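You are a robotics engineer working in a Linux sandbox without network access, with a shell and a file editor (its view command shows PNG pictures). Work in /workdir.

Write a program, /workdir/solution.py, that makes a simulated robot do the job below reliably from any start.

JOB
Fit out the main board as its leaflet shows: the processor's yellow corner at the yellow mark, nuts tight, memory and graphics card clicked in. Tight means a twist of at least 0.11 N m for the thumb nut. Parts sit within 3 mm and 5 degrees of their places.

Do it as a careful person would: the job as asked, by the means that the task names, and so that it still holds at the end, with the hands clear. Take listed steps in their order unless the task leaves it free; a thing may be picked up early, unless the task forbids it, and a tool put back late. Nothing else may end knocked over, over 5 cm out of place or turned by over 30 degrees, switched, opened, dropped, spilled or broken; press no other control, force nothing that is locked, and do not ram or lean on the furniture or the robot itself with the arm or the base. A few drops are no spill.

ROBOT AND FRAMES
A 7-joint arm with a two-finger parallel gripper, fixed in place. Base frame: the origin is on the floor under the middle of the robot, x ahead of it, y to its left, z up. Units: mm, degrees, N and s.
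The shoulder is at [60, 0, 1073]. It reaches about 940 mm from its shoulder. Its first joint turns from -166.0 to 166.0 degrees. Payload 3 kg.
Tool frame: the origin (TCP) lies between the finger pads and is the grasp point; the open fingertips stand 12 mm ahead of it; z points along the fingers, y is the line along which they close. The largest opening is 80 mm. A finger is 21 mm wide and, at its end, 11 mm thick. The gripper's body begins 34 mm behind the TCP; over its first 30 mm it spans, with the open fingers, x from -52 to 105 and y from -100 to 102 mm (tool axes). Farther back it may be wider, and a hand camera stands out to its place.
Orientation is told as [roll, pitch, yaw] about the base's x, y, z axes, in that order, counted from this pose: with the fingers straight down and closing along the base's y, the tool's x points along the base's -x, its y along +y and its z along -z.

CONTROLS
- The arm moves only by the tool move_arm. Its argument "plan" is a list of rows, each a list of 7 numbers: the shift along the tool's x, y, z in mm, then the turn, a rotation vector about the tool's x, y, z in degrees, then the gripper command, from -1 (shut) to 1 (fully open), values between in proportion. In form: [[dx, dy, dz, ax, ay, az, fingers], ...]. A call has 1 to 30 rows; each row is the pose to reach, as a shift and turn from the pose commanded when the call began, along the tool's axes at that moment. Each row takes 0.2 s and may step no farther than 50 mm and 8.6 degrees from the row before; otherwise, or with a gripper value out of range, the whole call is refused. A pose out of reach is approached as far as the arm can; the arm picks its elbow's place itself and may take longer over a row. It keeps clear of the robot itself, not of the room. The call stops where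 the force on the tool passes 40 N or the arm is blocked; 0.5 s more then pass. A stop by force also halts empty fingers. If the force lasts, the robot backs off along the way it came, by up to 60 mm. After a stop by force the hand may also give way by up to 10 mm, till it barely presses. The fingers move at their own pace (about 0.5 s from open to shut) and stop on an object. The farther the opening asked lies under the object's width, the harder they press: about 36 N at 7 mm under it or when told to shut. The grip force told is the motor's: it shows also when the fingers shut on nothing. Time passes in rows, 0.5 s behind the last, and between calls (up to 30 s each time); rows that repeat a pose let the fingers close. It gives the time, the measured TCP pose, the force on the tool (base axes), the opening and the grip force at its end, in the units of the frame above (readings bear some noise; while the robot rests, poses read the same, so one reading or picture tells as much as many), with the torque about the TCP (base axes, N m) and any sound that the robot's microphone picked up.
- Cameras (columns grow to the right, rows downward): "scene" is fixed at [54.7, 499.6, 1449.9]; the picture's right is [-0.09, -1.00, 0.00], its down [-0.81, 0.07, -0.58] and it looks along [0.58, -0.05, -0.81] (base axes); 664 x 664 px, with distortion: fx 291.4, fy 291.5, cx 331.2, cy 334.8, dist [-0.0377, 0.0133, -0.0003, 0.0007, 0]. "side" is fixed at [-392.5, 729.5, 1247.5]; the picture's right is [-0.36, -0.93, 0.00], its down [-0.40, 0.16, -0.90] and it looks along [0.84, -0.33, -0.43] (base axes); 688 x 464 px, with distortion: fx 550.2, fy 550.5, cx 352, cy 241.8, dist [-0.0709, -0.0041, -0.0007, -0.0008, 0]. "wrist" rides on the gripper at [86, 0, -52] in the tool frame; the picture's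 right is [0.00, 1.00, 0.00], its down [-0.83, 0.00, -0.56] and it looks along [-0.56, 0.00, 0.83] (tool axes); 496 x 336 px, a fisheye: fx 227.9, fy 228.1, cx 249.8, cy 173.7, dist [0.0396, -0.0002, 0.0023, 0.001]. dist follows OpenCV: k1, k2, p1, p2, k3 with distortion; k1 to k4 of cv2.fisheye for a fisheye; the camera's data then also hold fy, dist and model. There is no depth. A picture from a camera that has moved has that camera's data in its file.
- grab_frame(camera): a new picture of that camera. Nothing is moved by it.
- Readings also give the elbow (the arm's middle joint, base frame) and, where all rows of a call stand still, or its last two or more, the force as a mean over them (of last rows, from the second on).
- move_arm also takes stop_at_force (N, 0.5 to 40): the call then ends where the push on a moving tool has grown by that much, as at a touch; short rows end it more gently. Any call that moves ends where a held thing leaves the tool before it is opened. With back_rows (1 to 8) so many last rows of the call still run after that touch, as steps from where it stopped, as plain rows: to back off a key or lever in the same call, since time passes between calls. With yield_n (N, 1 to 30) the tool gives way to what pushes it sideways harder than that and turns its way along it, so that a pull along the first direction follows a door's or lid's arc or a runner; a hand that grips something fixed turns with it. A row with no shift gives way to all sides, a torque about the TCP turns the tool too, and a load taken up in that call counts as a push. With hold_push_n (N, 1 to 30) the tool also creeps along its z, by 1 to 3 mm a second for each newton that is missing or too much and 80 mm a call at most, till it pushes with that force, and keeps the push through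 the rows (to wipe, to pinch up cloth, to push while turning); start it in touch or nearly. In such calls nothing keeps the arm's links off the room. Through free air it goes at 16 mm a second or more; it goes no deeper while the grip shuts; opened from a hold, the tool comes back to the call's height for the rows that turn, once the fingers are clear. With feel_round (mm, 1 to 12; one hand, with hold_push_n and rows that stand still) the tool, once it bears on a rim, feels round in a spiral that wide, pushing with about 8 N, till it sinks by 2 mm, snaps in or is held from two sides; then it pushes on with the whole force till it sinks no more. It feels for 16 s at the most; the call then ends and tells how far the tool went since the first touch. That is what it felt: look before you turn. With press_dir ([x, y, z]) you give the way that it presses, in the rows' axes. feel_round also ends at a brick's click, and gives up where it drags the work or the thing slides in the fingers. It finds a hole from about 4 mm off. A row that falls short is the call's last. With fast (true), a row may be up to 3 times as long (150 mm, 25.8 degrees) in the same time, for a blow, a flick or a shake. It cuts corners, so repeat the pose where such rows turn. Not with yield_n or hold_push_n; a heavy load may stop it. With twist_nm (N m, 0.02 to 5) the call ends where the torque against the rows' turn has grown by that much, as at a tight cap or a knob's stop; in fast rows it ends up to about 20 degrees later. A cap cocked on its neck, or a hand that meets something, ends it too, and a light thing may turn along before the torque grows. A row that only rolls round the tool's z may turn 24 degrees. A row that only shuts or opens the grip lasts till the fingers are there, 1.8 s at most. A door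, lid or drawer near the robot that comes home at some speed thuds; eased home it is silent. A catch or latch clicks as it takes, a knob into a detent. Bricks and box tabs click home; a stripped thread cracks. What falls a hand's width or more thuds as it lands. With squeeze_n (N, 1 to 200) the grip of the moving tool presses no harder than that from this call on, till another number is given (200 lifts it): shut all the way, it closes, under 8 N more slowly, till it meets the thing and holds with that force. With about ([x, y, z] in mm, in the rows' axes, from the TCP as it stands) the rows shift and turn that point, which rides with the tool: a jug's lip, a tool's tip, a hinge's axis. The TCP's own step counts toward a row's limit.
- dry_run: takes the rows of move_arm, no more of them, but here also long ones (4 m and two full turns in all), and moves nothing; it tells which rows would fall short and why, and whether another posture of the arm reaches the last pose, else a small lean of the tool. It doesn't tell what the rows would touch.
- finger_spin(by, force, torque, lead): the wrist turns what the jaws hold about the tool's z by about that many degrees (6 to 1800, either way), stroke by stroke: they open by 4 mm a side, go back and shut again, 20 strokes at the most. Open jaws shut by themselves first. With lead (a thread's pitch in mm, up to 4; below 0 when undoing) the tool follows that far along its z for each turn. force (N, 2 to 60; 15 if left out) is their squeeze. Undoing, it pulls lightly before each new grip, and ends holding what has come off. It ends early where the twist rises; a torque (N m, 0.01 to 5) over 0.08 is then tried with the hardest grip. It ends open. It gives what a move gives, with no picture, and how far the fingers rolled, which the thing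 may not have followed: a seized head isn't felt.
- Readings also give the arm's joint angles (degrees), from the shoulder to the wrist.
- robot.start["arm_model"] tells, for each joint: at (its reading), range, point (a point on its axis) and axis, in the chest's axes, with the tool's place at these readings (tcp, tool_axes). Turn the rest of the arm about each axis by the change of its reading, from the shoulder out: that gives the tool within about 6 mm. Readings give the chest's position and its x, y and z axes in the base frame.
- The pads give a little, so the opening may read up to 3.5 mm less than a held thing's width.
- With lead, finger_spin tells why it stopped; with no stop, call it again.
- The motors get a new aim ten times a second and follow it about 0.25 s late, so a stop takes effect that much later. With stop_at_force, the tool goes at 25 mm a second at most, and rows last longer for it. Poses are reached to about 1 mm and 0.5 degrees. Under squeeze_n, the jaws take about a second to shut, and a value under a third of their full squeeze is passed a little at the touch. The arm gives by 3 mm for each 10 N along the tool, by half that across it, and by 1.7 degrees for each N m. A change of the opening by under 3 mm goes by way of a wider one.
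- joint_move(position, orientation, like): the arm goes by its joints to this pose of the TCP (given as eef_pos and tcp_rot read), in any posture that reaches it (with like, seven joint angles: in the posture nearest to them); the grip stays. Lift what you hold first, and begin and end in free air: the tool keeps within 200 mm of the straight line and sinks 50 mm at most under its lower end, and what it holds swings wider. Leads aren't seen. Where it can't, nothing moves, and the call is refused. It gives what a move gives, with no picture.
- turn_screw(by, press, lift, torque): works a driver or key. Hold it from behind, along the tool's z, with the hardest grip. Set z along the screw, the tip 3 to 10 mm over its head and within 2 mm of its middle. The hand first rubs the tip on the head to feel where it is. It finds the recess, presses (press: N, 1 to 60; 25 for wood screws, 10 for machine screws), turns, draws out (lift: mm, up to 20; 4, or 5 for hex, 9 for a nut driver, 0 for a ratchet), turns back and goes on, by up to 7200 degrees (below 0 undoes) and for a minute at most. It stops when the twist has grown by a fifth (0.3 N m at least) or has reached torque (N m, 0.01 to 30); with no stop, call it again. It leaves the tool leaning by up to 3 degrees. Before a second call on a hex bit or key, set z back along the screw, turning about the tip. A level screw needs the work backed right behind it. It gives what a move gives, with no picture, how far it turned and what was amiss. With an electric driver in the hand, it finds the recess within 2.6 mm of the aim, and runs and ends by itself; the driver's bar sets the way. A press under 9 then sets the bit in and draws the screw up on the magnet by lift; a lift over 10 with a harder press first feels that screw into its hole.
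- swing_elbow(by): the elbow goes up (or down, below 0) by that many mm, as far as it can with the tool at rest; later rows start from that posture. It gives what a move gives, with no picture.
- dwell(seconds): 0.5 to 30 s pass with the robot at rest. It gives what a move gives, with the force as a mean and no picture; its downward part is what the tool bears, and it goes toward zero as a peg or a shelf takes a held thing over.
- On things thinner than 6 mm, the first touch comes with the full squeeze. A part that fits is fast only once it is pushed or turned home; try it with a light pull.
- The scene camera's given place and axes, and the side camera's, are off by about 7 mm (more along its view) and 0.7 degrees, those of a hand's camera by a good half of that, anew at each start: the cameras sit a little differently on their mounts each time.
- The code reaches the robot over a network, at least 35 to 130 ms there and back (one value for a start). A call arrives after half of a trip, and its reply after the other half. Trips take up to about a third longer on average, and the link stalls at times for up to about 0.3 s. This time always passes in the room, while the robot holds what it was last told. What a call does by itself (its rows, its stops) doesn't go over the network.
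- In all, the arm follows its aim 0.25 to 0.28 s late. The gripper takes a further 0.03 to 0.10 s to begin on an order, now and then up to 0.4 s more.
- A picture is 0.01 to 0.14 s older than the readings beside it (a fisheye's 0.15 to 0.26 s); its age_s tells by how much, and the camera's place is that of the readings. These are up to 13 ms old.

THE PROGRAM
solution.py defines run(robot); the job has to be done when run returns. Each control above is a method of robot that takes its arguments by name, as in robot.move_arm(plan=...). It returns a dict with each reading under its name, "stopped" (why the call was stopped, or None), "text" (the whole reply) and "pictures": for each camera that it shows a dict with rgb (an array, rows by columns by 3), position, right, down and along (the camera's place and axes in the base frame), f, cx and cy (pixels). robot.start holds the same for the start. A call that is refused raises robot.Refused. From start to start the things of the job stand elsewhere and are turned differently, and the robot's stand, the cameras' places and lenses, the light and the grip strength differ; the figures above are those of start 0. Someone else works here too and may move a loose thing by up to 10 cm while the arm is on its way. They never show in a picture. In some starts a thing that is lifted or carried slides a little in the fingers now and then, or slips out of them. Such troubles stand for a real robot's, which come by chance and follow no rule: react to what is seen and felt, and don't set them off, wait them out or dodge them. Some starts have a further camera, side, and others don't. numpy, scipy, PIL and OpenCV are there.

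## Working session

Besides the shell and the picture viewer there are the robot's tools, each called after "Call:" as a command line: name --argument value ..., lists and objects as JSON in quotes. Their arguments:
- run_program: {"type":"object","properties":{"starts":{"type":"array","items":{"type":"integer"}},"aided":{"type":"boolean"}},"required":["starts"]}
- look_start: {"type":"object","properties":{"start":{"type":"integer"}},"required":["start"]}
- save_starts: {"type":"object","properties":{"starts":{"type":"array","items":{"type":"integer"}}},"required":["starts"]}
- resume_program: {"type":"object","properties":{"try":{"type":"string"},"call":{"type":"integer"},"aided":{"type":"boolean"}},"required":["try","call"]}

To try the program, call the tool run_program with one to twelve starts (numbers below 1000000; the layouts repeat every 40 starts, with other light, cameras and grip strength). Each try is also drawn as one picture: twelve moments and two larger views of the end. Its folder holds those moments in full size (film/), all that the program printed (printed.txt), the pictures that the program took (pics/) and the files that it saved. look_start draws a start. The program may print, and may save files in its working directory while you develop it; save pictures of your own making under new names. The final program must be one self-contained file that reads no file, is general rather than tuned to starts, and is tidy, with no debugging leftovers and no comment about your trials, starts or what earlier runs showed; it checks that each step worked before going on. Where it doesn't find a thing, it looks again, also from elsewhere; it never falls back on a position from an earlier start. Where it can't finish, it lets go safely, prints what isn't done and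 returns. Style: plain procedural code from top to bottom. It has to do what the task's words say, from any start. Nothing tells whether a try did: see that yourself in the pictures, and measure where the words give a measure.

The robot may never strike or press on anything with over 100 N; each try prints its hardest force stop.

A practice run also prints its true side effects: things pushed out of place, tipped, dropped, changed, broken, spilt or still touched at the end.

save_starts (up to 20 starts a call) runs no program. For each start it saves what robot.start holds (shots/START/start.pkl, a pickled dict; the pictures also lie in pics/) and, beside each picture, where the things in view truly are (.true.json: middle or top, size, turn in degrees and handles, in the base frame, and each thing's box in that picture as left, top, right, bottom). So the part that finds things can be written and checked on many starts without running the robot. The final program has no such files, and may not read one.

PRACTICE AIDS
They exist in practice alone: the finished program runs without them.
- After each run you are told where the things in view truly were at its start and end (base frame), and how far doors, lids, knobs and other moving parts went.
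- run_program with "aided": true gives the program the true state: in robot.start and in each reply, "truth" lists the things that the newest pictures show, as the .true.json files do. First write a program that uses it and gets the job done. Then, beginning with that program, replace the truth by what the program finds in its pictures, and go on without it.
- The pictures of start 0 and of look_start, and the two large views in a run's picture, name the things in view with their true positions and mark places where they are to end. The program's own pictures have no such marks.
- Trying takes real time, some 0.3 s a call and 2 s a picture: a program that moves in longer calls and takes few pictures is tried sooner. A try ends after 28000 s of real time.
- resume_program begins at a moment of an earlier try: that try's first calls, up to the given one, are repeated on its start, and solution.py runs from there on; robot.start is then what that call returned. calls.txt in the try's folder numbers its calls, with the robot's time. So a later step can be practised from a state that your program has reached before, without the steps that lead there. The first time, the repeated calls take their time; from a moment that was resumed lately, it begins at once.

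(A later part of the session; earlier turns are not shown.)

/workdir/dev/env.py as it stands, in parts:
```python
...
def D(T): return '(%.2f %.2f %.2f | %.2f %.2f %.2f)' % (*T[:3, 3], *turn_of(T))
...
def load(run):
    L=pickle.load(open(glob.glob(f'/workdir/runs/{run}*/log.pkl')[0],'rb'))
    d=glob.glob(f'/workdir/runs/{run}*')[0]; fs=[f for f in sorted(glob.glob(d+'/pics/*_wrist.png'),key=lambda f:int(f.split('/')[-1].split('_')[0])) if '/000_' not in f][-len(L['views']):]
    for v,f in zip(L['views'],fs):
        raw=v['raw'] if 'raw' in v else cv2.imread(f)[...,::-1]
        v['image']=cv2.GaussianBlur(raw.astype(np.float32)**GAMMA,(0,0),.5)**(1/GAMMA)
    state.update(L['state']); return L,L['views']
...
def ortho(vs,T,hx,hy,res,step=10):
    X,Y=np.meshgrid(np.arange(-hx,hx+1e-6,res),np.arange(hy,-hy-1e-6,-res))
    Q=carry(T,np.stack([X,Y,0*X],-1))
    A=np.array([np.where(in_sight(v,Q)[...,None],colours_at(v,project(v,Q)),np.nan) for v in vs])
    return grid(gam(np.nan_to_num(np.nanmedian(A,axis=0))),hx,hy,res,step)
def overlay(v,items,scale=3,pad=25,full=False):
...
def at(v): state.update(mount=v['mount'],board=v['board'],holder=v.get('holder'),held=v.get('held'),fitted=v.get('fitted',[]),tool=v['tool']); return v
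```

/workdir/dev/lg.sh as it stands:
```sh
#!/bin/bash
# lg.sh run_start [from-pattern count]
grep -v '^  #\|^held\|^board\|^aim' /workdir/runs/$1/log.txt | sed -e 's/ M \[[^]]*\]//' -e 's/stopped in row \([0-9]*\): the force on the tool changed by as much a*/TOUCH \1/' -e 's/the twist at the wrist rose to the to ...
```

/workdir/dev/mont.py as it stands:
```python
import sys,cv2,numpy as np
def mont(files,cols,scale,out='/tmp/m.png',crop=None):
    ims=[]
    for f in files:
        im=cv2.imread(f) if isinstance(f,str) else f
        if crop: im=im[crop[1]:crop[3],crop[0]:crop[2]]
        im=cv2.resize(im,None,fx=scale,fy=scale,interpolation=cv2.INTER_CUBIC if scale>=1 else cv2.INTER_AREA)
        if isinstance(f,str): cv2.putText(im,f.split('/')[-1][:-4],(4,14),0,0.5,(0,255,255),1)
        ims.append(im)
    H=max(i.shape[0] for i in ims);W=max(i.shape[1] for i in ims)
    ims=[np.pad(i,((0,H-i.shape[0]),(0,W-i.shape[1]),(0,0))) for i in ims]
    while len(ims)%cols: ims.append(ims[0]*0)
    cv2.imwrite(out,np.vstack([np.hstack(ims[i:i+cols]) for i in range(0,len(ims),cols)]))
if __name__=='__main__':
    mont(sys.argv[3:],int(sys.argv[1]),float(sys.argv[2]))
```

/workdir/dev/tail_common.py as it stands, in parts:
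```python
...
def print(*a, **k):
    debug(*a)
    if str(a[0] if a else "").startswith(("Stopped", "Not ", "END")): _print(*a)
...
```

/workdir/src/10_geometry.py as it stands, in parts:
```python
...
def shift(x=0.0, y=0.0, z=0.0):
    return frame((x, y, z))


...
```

```bash
cd /workdir && for s in 35 16 7 8; do echo "=== $s"; dev/lg.sh 020_start$s | sed -n '/===== graphics/,$p' | cut -c1-150 | head -34; done
```

```text
=== 35
===== graphics card
holder (307.11 690.29 748.99 | yaw -45.56 tilt 0.00) 0.63
drag holder [-45.88 -46.05   0.  ] 30 19
dragged t 1477.4 F [0.97, 0.12, -0.41] w 30.1 26.5 |  
see graphics card (346.27 724.51 806.67 | yaw -45.52 tilt 1.38) [0.8]
grasp graphics card 22 (8.00 0.00 36.00 | 180.00 -0.00 0.00) tool (351.48 718.03 842.60 | yaw 134.48 tilt 1.38)
see graphics card (346.71 725.14 803.88 | yaw -45.66 tilt 0.30) [0.69]
shut t 1505.0 F [-0.27, 0.04, 0.03] w 36.7 26.8 |  
slid? 0.37 0.53
slid? 0.33 0.57
slid? 0.57 0.6
down (0.35 -1.28 5.46 | 0.05 -0.19 0.23) t 1525.4 F [0.3, 0.4, -2.6] w 37.0 27.0 | TOUCH 11 
press (1.44 -0.52 4.95 | -0.25 -0.69 0.14) t 1527.5 F [-2.55, -2.3, 9.05] w 37.0 27.1 |  
press (1.88 -0.21 4.47 | -0.35 -1.09 0.14) t 1529.7 F [-4.08, -3.4, 17.0] w 37.0 27.0 |  
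press (2.91 -0.12 3.68 | -0.44 -1.49 0.14) t 1531.9 F [-5.03, -3.81, 22.86] w 37.0 27.2 |  
TROUBLE the graphics card did not click in
 t 1533.0 F [-0.09, 0.1, 6.15] w 37.0 26.8 |  
slid? 0.31 0.54
slid? 0.33 0.55
slid? 0.48 0.5
slid? 0.52 0.54
slid? 0.49 0.52
down (0.39 -0.35 6.22 | -0.11 -0.24 0.26) t 1577.2 F [-0.3, 0.6, -3.0] w 37.0 27.5 | TOUCH 10 
press (1.58 0.28 5.60 | -0.51 -0.74 0.08) t 1579.4 F [-2.42, -1.97, 8.9] w 37.0 27.0 |  
press (1.98 0.45 5.25 | -0.71 -0.94 0.09) t 1581.6 F [-4.1, -4.06, 16.98] w 37.0 27.0 |  
press (2.03 0.65 5.01 | -0.71 -1.14 0.09) t 1583.8 F [-5.45, -4.62, 23.24] w 37.0 26.7 |  
TROUBLE the graphics card did not click in
 t 1584.9 F [-0.41, 0.1, 5.5] w 37.0 27.2 |  
slid? 0.04 0.55
slid? 0.59 0.74
down (0.69 -0.40 5.96 | -0.18 -0.14 -0.02) t 1622.3 F [0.1, 1.0, -3.6] w 36.8 26.6 | TOUCH 10 
press (1.50 -0.08 5.34 | -0.48 -0.54 -0.19) t 1624.5 F [-2.45, -2.09, 9.02] w 36.8 27.0 |  
press (2.23 0.56 5.42 | -0.48 -0.64 -0.19) t 1626.6 F [-4.47, -3.82, 16.91] w 36.8 26.8 |  
press (2.53 1.50 4.96 | -0.48 -0.84 -0.19) t 1628.8 F [-5.96, -3.71, 23.0] w 36.8 27.1 |  
=== 16
===== graphics card
holder (469.11 633.93 748.98 | yaw -43.35 tilt 0.00) 0.7
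drag holder [-60.88 -66.28   0.  ] 30 19
dragged t 1641.2 F [2.72, 3.61, 0.1] w 29.9 26.1 |  
see graphics card (491.40 652.73 807.28 | yaw -43.71 tilt 1.22) [0.8]
grasp graphics card 23 (8.00 0.00 36.00 | 180.00 -0.00 0.00) tool (496.90 646.49 843.21 | yaw 136.29 tilt 1.22)
see graphics card (491.41 653.10 805.52 | yaw -43.73 tilt 0.43) [0.72]
shut t 1665.0 F [0.18, 0.2, -0.04] w 36.8 26.2 |  
slid? 0.11 0.61
down (1.19 -0.23 6.71 | 0.07 -0.44 0.02) t 1687.3 F [-0.4, 0.5, -3.1] w 36.8 25.8 | TOUCH 10 
press (-0.53 0.25 5.90 | 0.07 -0.04 -0.08) t 1689.5 F [1.18, 1.16, 8.8] w 36.8 25.8 |  
press (-3.37 0.83 4.49 | -0.03 0.36 -0.28) t 1691.8 F [3.42, 3.58, 16.31] w 36.8 26.3 |  
press (-4.94 0.85 2.61 | 0.17 0.86 -0.18) t 1694.0 F [4.86, 5.69, 22.07] w 36.8 25.8 |  
TROUBLE the graphics card did not click in
 t 1695.3 F [2.74, 2.27, 6.47] w 36.8 25.7 |  
slid? 0.18 0.19
TROUBLE the graphics card is not seen in the hand
 t 1701.9 F [0.29, -0.15, -4.71] w 36.8 26.7 |  
slid? 0.19 0.21
TROUBLE the graphics card is not seen in the hand
 t 1709.3 F [-0.02, 0.01, -4.71] w 36.8 25.9 |  
slid? 0.19 0.21
TROUBLE the graphics card is not seen in the hand
 t 1716.8 F [0.24, 0.1, -4.18] w 36.8 26.2 |  
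slid? 0.18 0.19
TROUBLE the graphics card is not seen in the hand
 t 1724.3 F [0.31, 0.19, -4.44] w 36.8 26.4 |  
slid? 0.19 0.21
TROUBLE the graphics card is not seen in the hand
 t 1731.8 F [-0.05, 0.1, -4.57] w 36.8 26.0 |  
slid? 0.2 0.2
TROUBLE the graphics card is not seen in the hand
 t 1739.2 F [0.07, 0.09, -4.9] w 36.8 26.0 |  
Stopped: the graphics card is not seen in the hand. Not fitted: graphics card.
=== 7
===== graphics card
holder (451.16 592.86 748.99 | yaw -41.09 tilt 0.00) 0.68
drag holder [-29.53 -33.96   0.  ] 30 19
dragged t 1404.0 F [1.99, 2.72, -0.03] w 29.9 23.1 |  
see graphics card (501.18 647.08 806.85 | yaw -41.39 tilt 0.91) [0.77]
grasp graphics card 4 (-8.00 0.00 36.00 | 0.00 180.00 0.00) tool (494.94 651.85 842.88 | yaw -41.39 tilt 0.91)
see graphics card (501.28 647.44 805.20 | yaw -41.35 tilt 0.37) [0.73]
shut t 1424.5 F [0.3, -0.14, -0.35] w 37.2 23.2 |  
slid? 0.55 0.63
slid? 0.53 0.65
down (0.41 -0.16 4.60 | 0.14 -0.25 -0.25) t 1448.8 F [-0.2, 0.2, -2.1] w 36.7 23.4 | TOUCH 11 
press (-0.78 -0.08 3.97 | 0.04 -0.75 -0.45) t 1451.0 F [-1.6, 0.66, 8.6] w 36.7 23.0 |  
press (-3.82 0.73 2.35 | 0.14 -0.55 -0.35) t 1453.1 F [-3.0, 3.64, 15.9] w 37.2 23.2 |  
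press (-4.95 1.40 1.00 | 0.04 -0.25 -0.25) t 1455.3 F [-4.24, 5.01, 23.1] w 37.2 23.2 |  
TROUBLE the graphics card did not click in
 t 1456.5 F [-1.85, 5.31, 6.53] w 36.9 23.0 |  
slid? 0.23 0.48
slid? 0.5 0.52
slid? 0.52 0.62
slid? 0.47 0.53
down (0.98 -0.01 1.20 | -0.09 -0.43 0.09) t 1492.4 F [-0.6, 0.3, -2.5] w 36.9 22.8 | TOUCH 14 
press (-0.36 0.28 -0.00 | -0.29 -0.43 0.09) t 1494.6 F [-1.99, 2.07, 8.75] w 36.9 23.3 |  
press (-0.44 0.60 -0.14 | -0.39 -0.13 0.09) t 1496.8 F [-4.45, 1.52, 17.05] w 36.9 23.1 |  
press (-0.57 0.87 -0.25 | -0.19 -0.03 0.19) t 1498.9 F [-5.11, 0.14, 23.18] w 37.1 22.9 |  
TROUBLE the graphics card did not click in
 t 1500.1 F [-0.72, 1.8, 5.8] w 37.1 22.8 |  
slid? 0.37 0.41
TROUBLE the graphics card is not seen in the hand
 t 1510.2 F [0.17, 0.12, -4.67] w 37.0 23.0 |  
slid? 0.39 0.43
TROUBLE the graphics card is not seen in the hand
 t 1520.9 F [0.48, 0.14, -4.21] w 37.0 23.0 |  
slid? 0.37 0.42
TROUBLE the graphics card is not seen in the hand
=== 8
===== graphics card
holder (735.68 246.25 749.00 | yaw -91.88 tilt 0.00) 0.59
drag holder [-54.97   1.8    0.  ] 30 19
dragged t 1434.4 F [4.08, -0.23, 1.03] w 29.8 33.6 |  
see graphics card (800.29 241.55 806.71 | yaw -92.30 tilt 1.16) [0.8]
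grasp graphics card 22 (8.00 0.00 36.00 | 180.00 -0.00 0.00) tool (799.26 233.39 842.66 | yaw 87.70 tilt 1.16)
see graphics card (800.42 241.82 805.41 | yaw -92.10 tilt 0.66) [0.67]
shut t 1454.4 F [0.02, 0.09, 0.06] w 36.7 33.7 |  
slid? 0.43 0.59
slid? 0.54 0.55
down (0.33 0.10 7.13 | -0.26 0.09 -0.20) t 1470.3 F [-0.4, -1.0, -2.5] w 36.7 33.1 | TOUCH 9 
lean (-0.10 0.12 6.75 | -0.56 -0.31 -0.20) t 1472.2 F [-1.1, -0.71, 3.94] w 36.7 33.7 |  
press (-0.97 -0.06 6.51 | -0.56 -0.51 -0.20) t 1474.4 F [-2.61, -1.59, 10.15] w 36.7 33.8 |  
press (-2.39 -0.61 5.71 | -0.56 -0.51 -0.30) t 1476.6 F [-4.78, -4.15, 17.07] w 36.7 33.8 |  
press (-3.62 -0.52 4.85 | -0.66 -0.31 -0.50) t 1478.8 F [-6.53, -7.13, 23.06] w 36.7 33.6 |  
TROUBLE the graphics card did not click in
 t 1480.0 F [0.04, -2.92, 4.12] w 36.7 34.1 |  
slid? 0.29 0.56
slid? 0.59 0.63
down (-0.06 -0.44 7.25 | 0.15 -0.25 0.11) t 1504.6 F [0.0, -0.5, -2.4] w 36.7 33.7 | TOUCH 8 
lean (-0.00 -0.65 7.13 | -0.15 -0.35 -0.28) t 1506.6 F [-1.89, 0.21, 4.18] w 36.7 34.2 |  
slid? 0.6 0.63
down (-0.57 -0.47 7.48 | -0.15 -0.16 -0.27) t 1521.1 F [0.2, -0.3, -2.5] w 36.7 33.5 | TOUCH 9 
lean (-0.83 -1.39 7.09 | -0.15 -0.56 -0.17) t 1523.1 F [-2.04, -0.78, 4.11] w 36.7 34.1 |  
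feel (-2.83 -1.83 6.96 | -0.55 -0.26 -0.55) t 1539.9 F [-0.82, -0.24, 2.88] w 36.7 34.3 |  {'the tool went since the first touch': '[0.3, -1.7, -0.3]'
press (-3.17 -1.89 6.93 | -0.25 -0.36 -0.26) t 1542.1 F [-2.61, -0.25, 10.23] w 36.7 34.0 |  
press (-3.21 -2.11 6.91 | -0.15 -0.46 -0.37) t 1544.2 F [-5.48, -0.33, 17.64] w 36.7 33.9 |  
press (-5.50 -1.36 5.51 | -0.16 -0.46 -0.87) t 1546.4 F [-6.73, -2.0, 22.96] w 36.7 34.3 |  
TROUBLE the graphics card did not click in
 t 1547.6 F [-0.84, -2.16, 2.82] w 36.7 34.0 |  
slid? 0.3 0.52
slid? 0.51 0.58
slid? 0.52 0.56
down (0.12 -0.55 6.69 | -0.33 -0.06 0.11) t 1573.3 F [-0.5, -0.7, -3.3] w 36.7 33.8 | TOUCH 9 
```

```bash
cd /workdir && cat > /tmp/c1.py <<'EOF'
exec(open('/workdir/dev/env.py').read())
ims=[]
for run in ['020_start35','020_start16','020_start7','020_start8']:
    L,V=load(run)
    vs=[v for v in V if len(v['fitted'])==8 and v['held']]
    for v in vs[:2]:
        at(v); print(run,v['n'],v['tag'][-30:],D(v['held']['gripped']))
        ims.append(cv2.resize(overlay(v,[(card_outline,v['tool']@v['held']['gripped'])],2,full=True),(744,504),interpolation=cv2.INTER_AREA))
mont(ims,2,1)
EOF
python3 /tmp/c1.py; for s in 35 16 7 8; do sed -n '/===== graphics/,$p' runs/020_start$s/log.txt | grep -m1 -B12 '^down' | grep 'held\|aim\|board\|slid' | cut -c1-100; done
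```

```text
020_start35 77 run/persist/install/set_in (-8.18 0.23 36.16 | 179.94 0.41 -0.01)
020_start35 78 persist/install/set_in/aim_at (-11.18 0.06 35.47 | 179.82 0.43 -0.15)
020_start16 84 run/persist/install/set_in (-8.50 -0.23 35.51 | -179.84 0.27 -0.36)
020_start16 85 persist/install/set_in/aim_at (-11.52 -0.39 43.19 | -179.94 0.08 2.28)
020_start7 72 run/persist/install/set_in (-7.79 0.10 36.33 | -0.07 179.87 0.02)
020_start7 73 persist/install/set_in/aim_at (-7.79 0.10 36.33 | -0.07 179.87 0.02)
020_start8 73 run/persist/install/set_in (-8.14 0.37 36.23 | 179.88 -0.32 0.47)
020_start8 74 persist/install/set_in/aim_at (-11.14 0.32 37.69 | 179.85 0.05 -0.50)
held (-3.05 -0.24 -0.70 | -0.11 0.09 0.01) 0.53
board (0.43 0.71 0.00 | 0.00 0.00 -0.04) 0.72
slid? 0.33 0.57
held (-1.30 0.01 3.14 | 0.02 2.01 -0.13) 0.57
board (-0.09 -0.11 0.00 | 0.00 0.00 0.17) 0.73
aim (0.10 0.49 10.23 | 0.25 -1.90 0.36)
slid? 0.57 0.6
held (-0.06 0.03 -0.07 | 0.01 0.08 -0.05) 0.57
board (0.45 0.20 0.00 | 0.00 0.00 -0.22) 0.7
aim (-0.26 -0.20 14.08 | 0.05 -0.09 0.23)
slid? 0.11 0.61
held (-4.07 -0.20 7.45 | -0.10 1.68 0.13) 0.61
board (0.17 -0.30 -0.00 | 0.00 0.00 -0.05) 0.71
held (-0.07 0.08 -0.18 | 0.02 0.09 0.07) 0.62
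board (-0.15 0.05 -0.00 | 0.00 0.00 -0.06) 0.73
aim (0.36 -0.32 14.44 | 0.07 -0.34 0.02)
slid? 0.55 0.63
held (0.05 0.16 -0.02 | 0.04 -0.00 -0.01) 0.55
board (0.08 0.13 -0.00 | 0.00 0.00 -0.05) 0.79
slid? 0.53 0.65
held (-0.22 0.49 1.44 | 0.28 0.19 0.02) 0.65
board (0.06 -0.18 0.00 | 0.00 0.00 0.03) 0.78
aim (-0.69 -0.12 12.68 | -0.43 0.16 0.15)
held (-0.01 0.08 0.03 | 0.03 -0.00 -0.06) 0.65
board (-0.01 0.16 0.01 | 0.00 0.00 -0.03) 0.77
aim (0.41 -0.29 14.59 | 0.14 -0.15 -0.25)
slid? 0.43 0.59
held (-3.39 -0.03 1.37 | -0.04 0.62 0.24) 0.59
board (0.88 0.95 -0.00 | 0.00 0.00 0.06) 0.72
slid? 0.54 0.55
held (0.01 -0.03 0.01 | -0.01 -0.01 0.01) 0.54
board (-0.27 -0.68 0.00 | 0.00 0.00 -0.01) 0.7
aim (0.43 0.30 14.73 | -0.26 0.09 -0.20)
```

View /tmp/m.png

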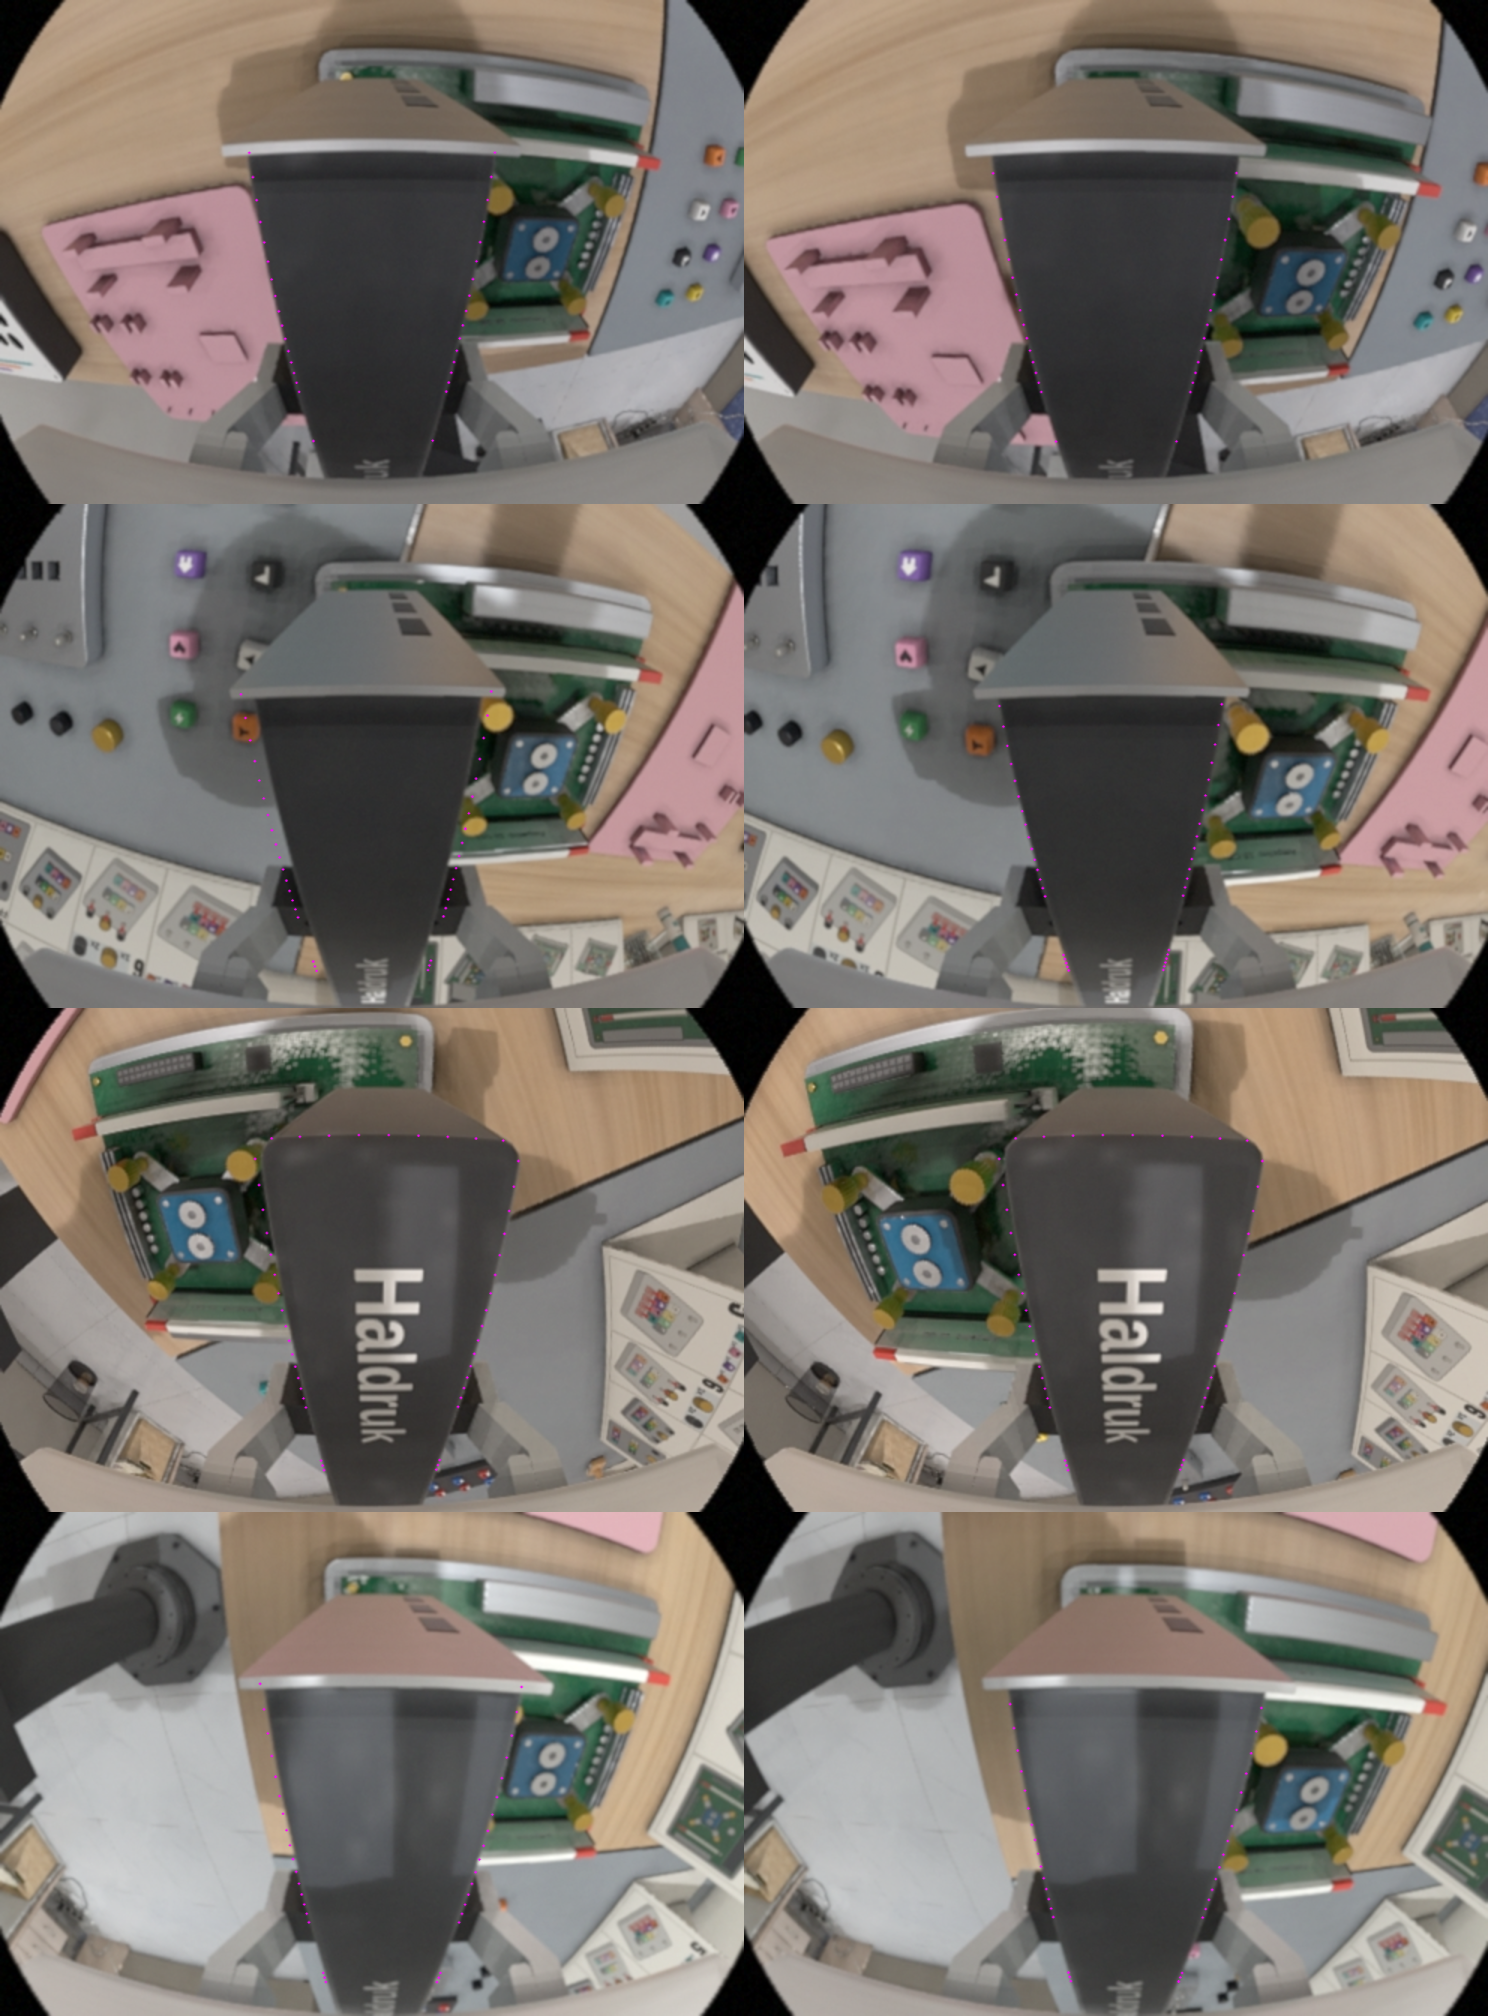

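```bash
cd /workdir && cat > /tmp/c2.py <<'EOF'
exec(open('/workdir/dev/env.py').read())
ims=[]
for run in ['020_start35','020_start7','020_start3','020_start6','020_start5','020_start42','019_start15','019_start13','019_start36','020_start8']:
    L,V=load(run)
    v=[v for v in V if len(v['fitted'])==8 and v['held']][0]; at(v); g=v['held']['gripped']; print(run,D(g))
    if run in('020_start35','020_start7','020_start3','020_start6'):
        T=v['tool']@g
        ims.append(ortho([v],T@shift(z=47.2),92,24,0.25))
mont(ims,2,1)
EOF
python3 /tmp/c2.py
```

```text
020_start35 (-8.18 0.23 36.16 | 179.94 0.41 -0.01)
020_start7 (-7.79 0.10 36.33 | -0.07 179.87 0.02)
020_start3 (-8.18 0.23 36.16 | 179.94 0.41 -0.01)
020_start6 (-7.75 0.13 36.03 | -180.00 -0.45 0.27)
020_start5 (-8.36 0.25 35.47 | -179.91 0.36 -0.09)
020_start42 (-7.53 0.00 36.39 | 0.12 179.94 0.57)
019_start15 (-8.11 0.14 35.13 | -0.10 -179.93 0.30)
019_start13 (-8.50 0.29 35.76 | 179.80 -0.24 0.21)
019_start36 (-8.69 0.56 36.24 | -0.29 -179.91 0.24)
020_start8 (-8.14 0.37 36.23 | 179.88 -0.32 0.47)
```

View /tmp/m.png

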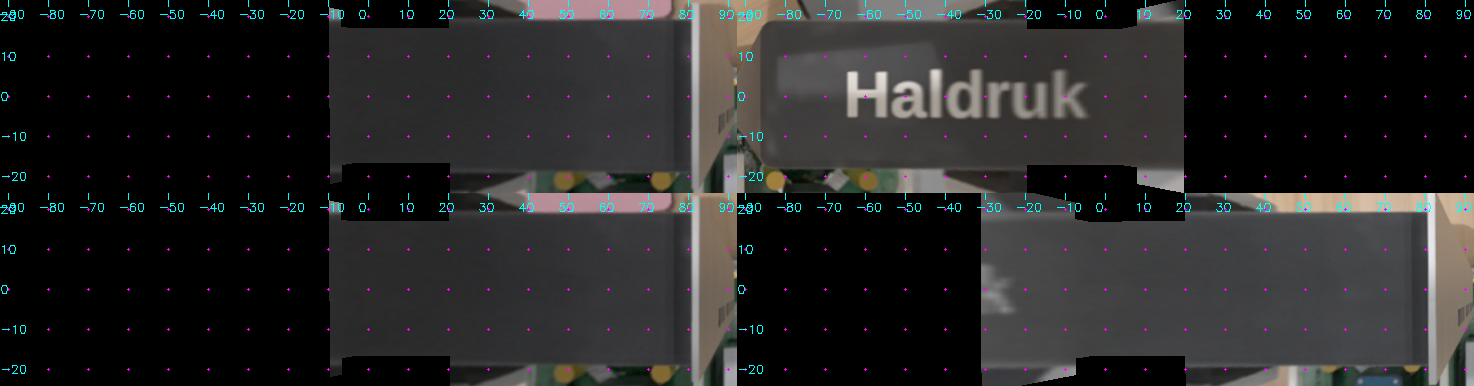

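```bash
cd /workdir && wc -l src/*.py dev/*
```

```text
   60 src/10_geometry.py
  302 src/20_vision.py
  133 src/30_models.py
   69 src/35_room.py
  164 src/40_motion.py
  200 src/50_find.py
  228 src/60_handle.py
   88 src/65_drag.py
  229 src/70_fit.py
   69 dev/ba.py
   49 dev/base.py
   28 dev/cal.py
   63 dev/env.py
   15 dev/geo.py
   10 dev/layouts.py
    3 dev/lg.sh
   24 dev/lib.py
   15 dev/mont.py
   16 dev/nutset.py
   14 dev/startcrop.py
    6 dev/t_all.py
   44 dev/t_blk.py
   27 dev/t_cpu.py
   12 dev/t_cpu2.py
   29 dev/t_nut.py
   49 dev/t_nut2.py
   17 dev/t_torque.py
   20 dev/t_views.py
   63 dev/tail_common.py
 2046 total
```

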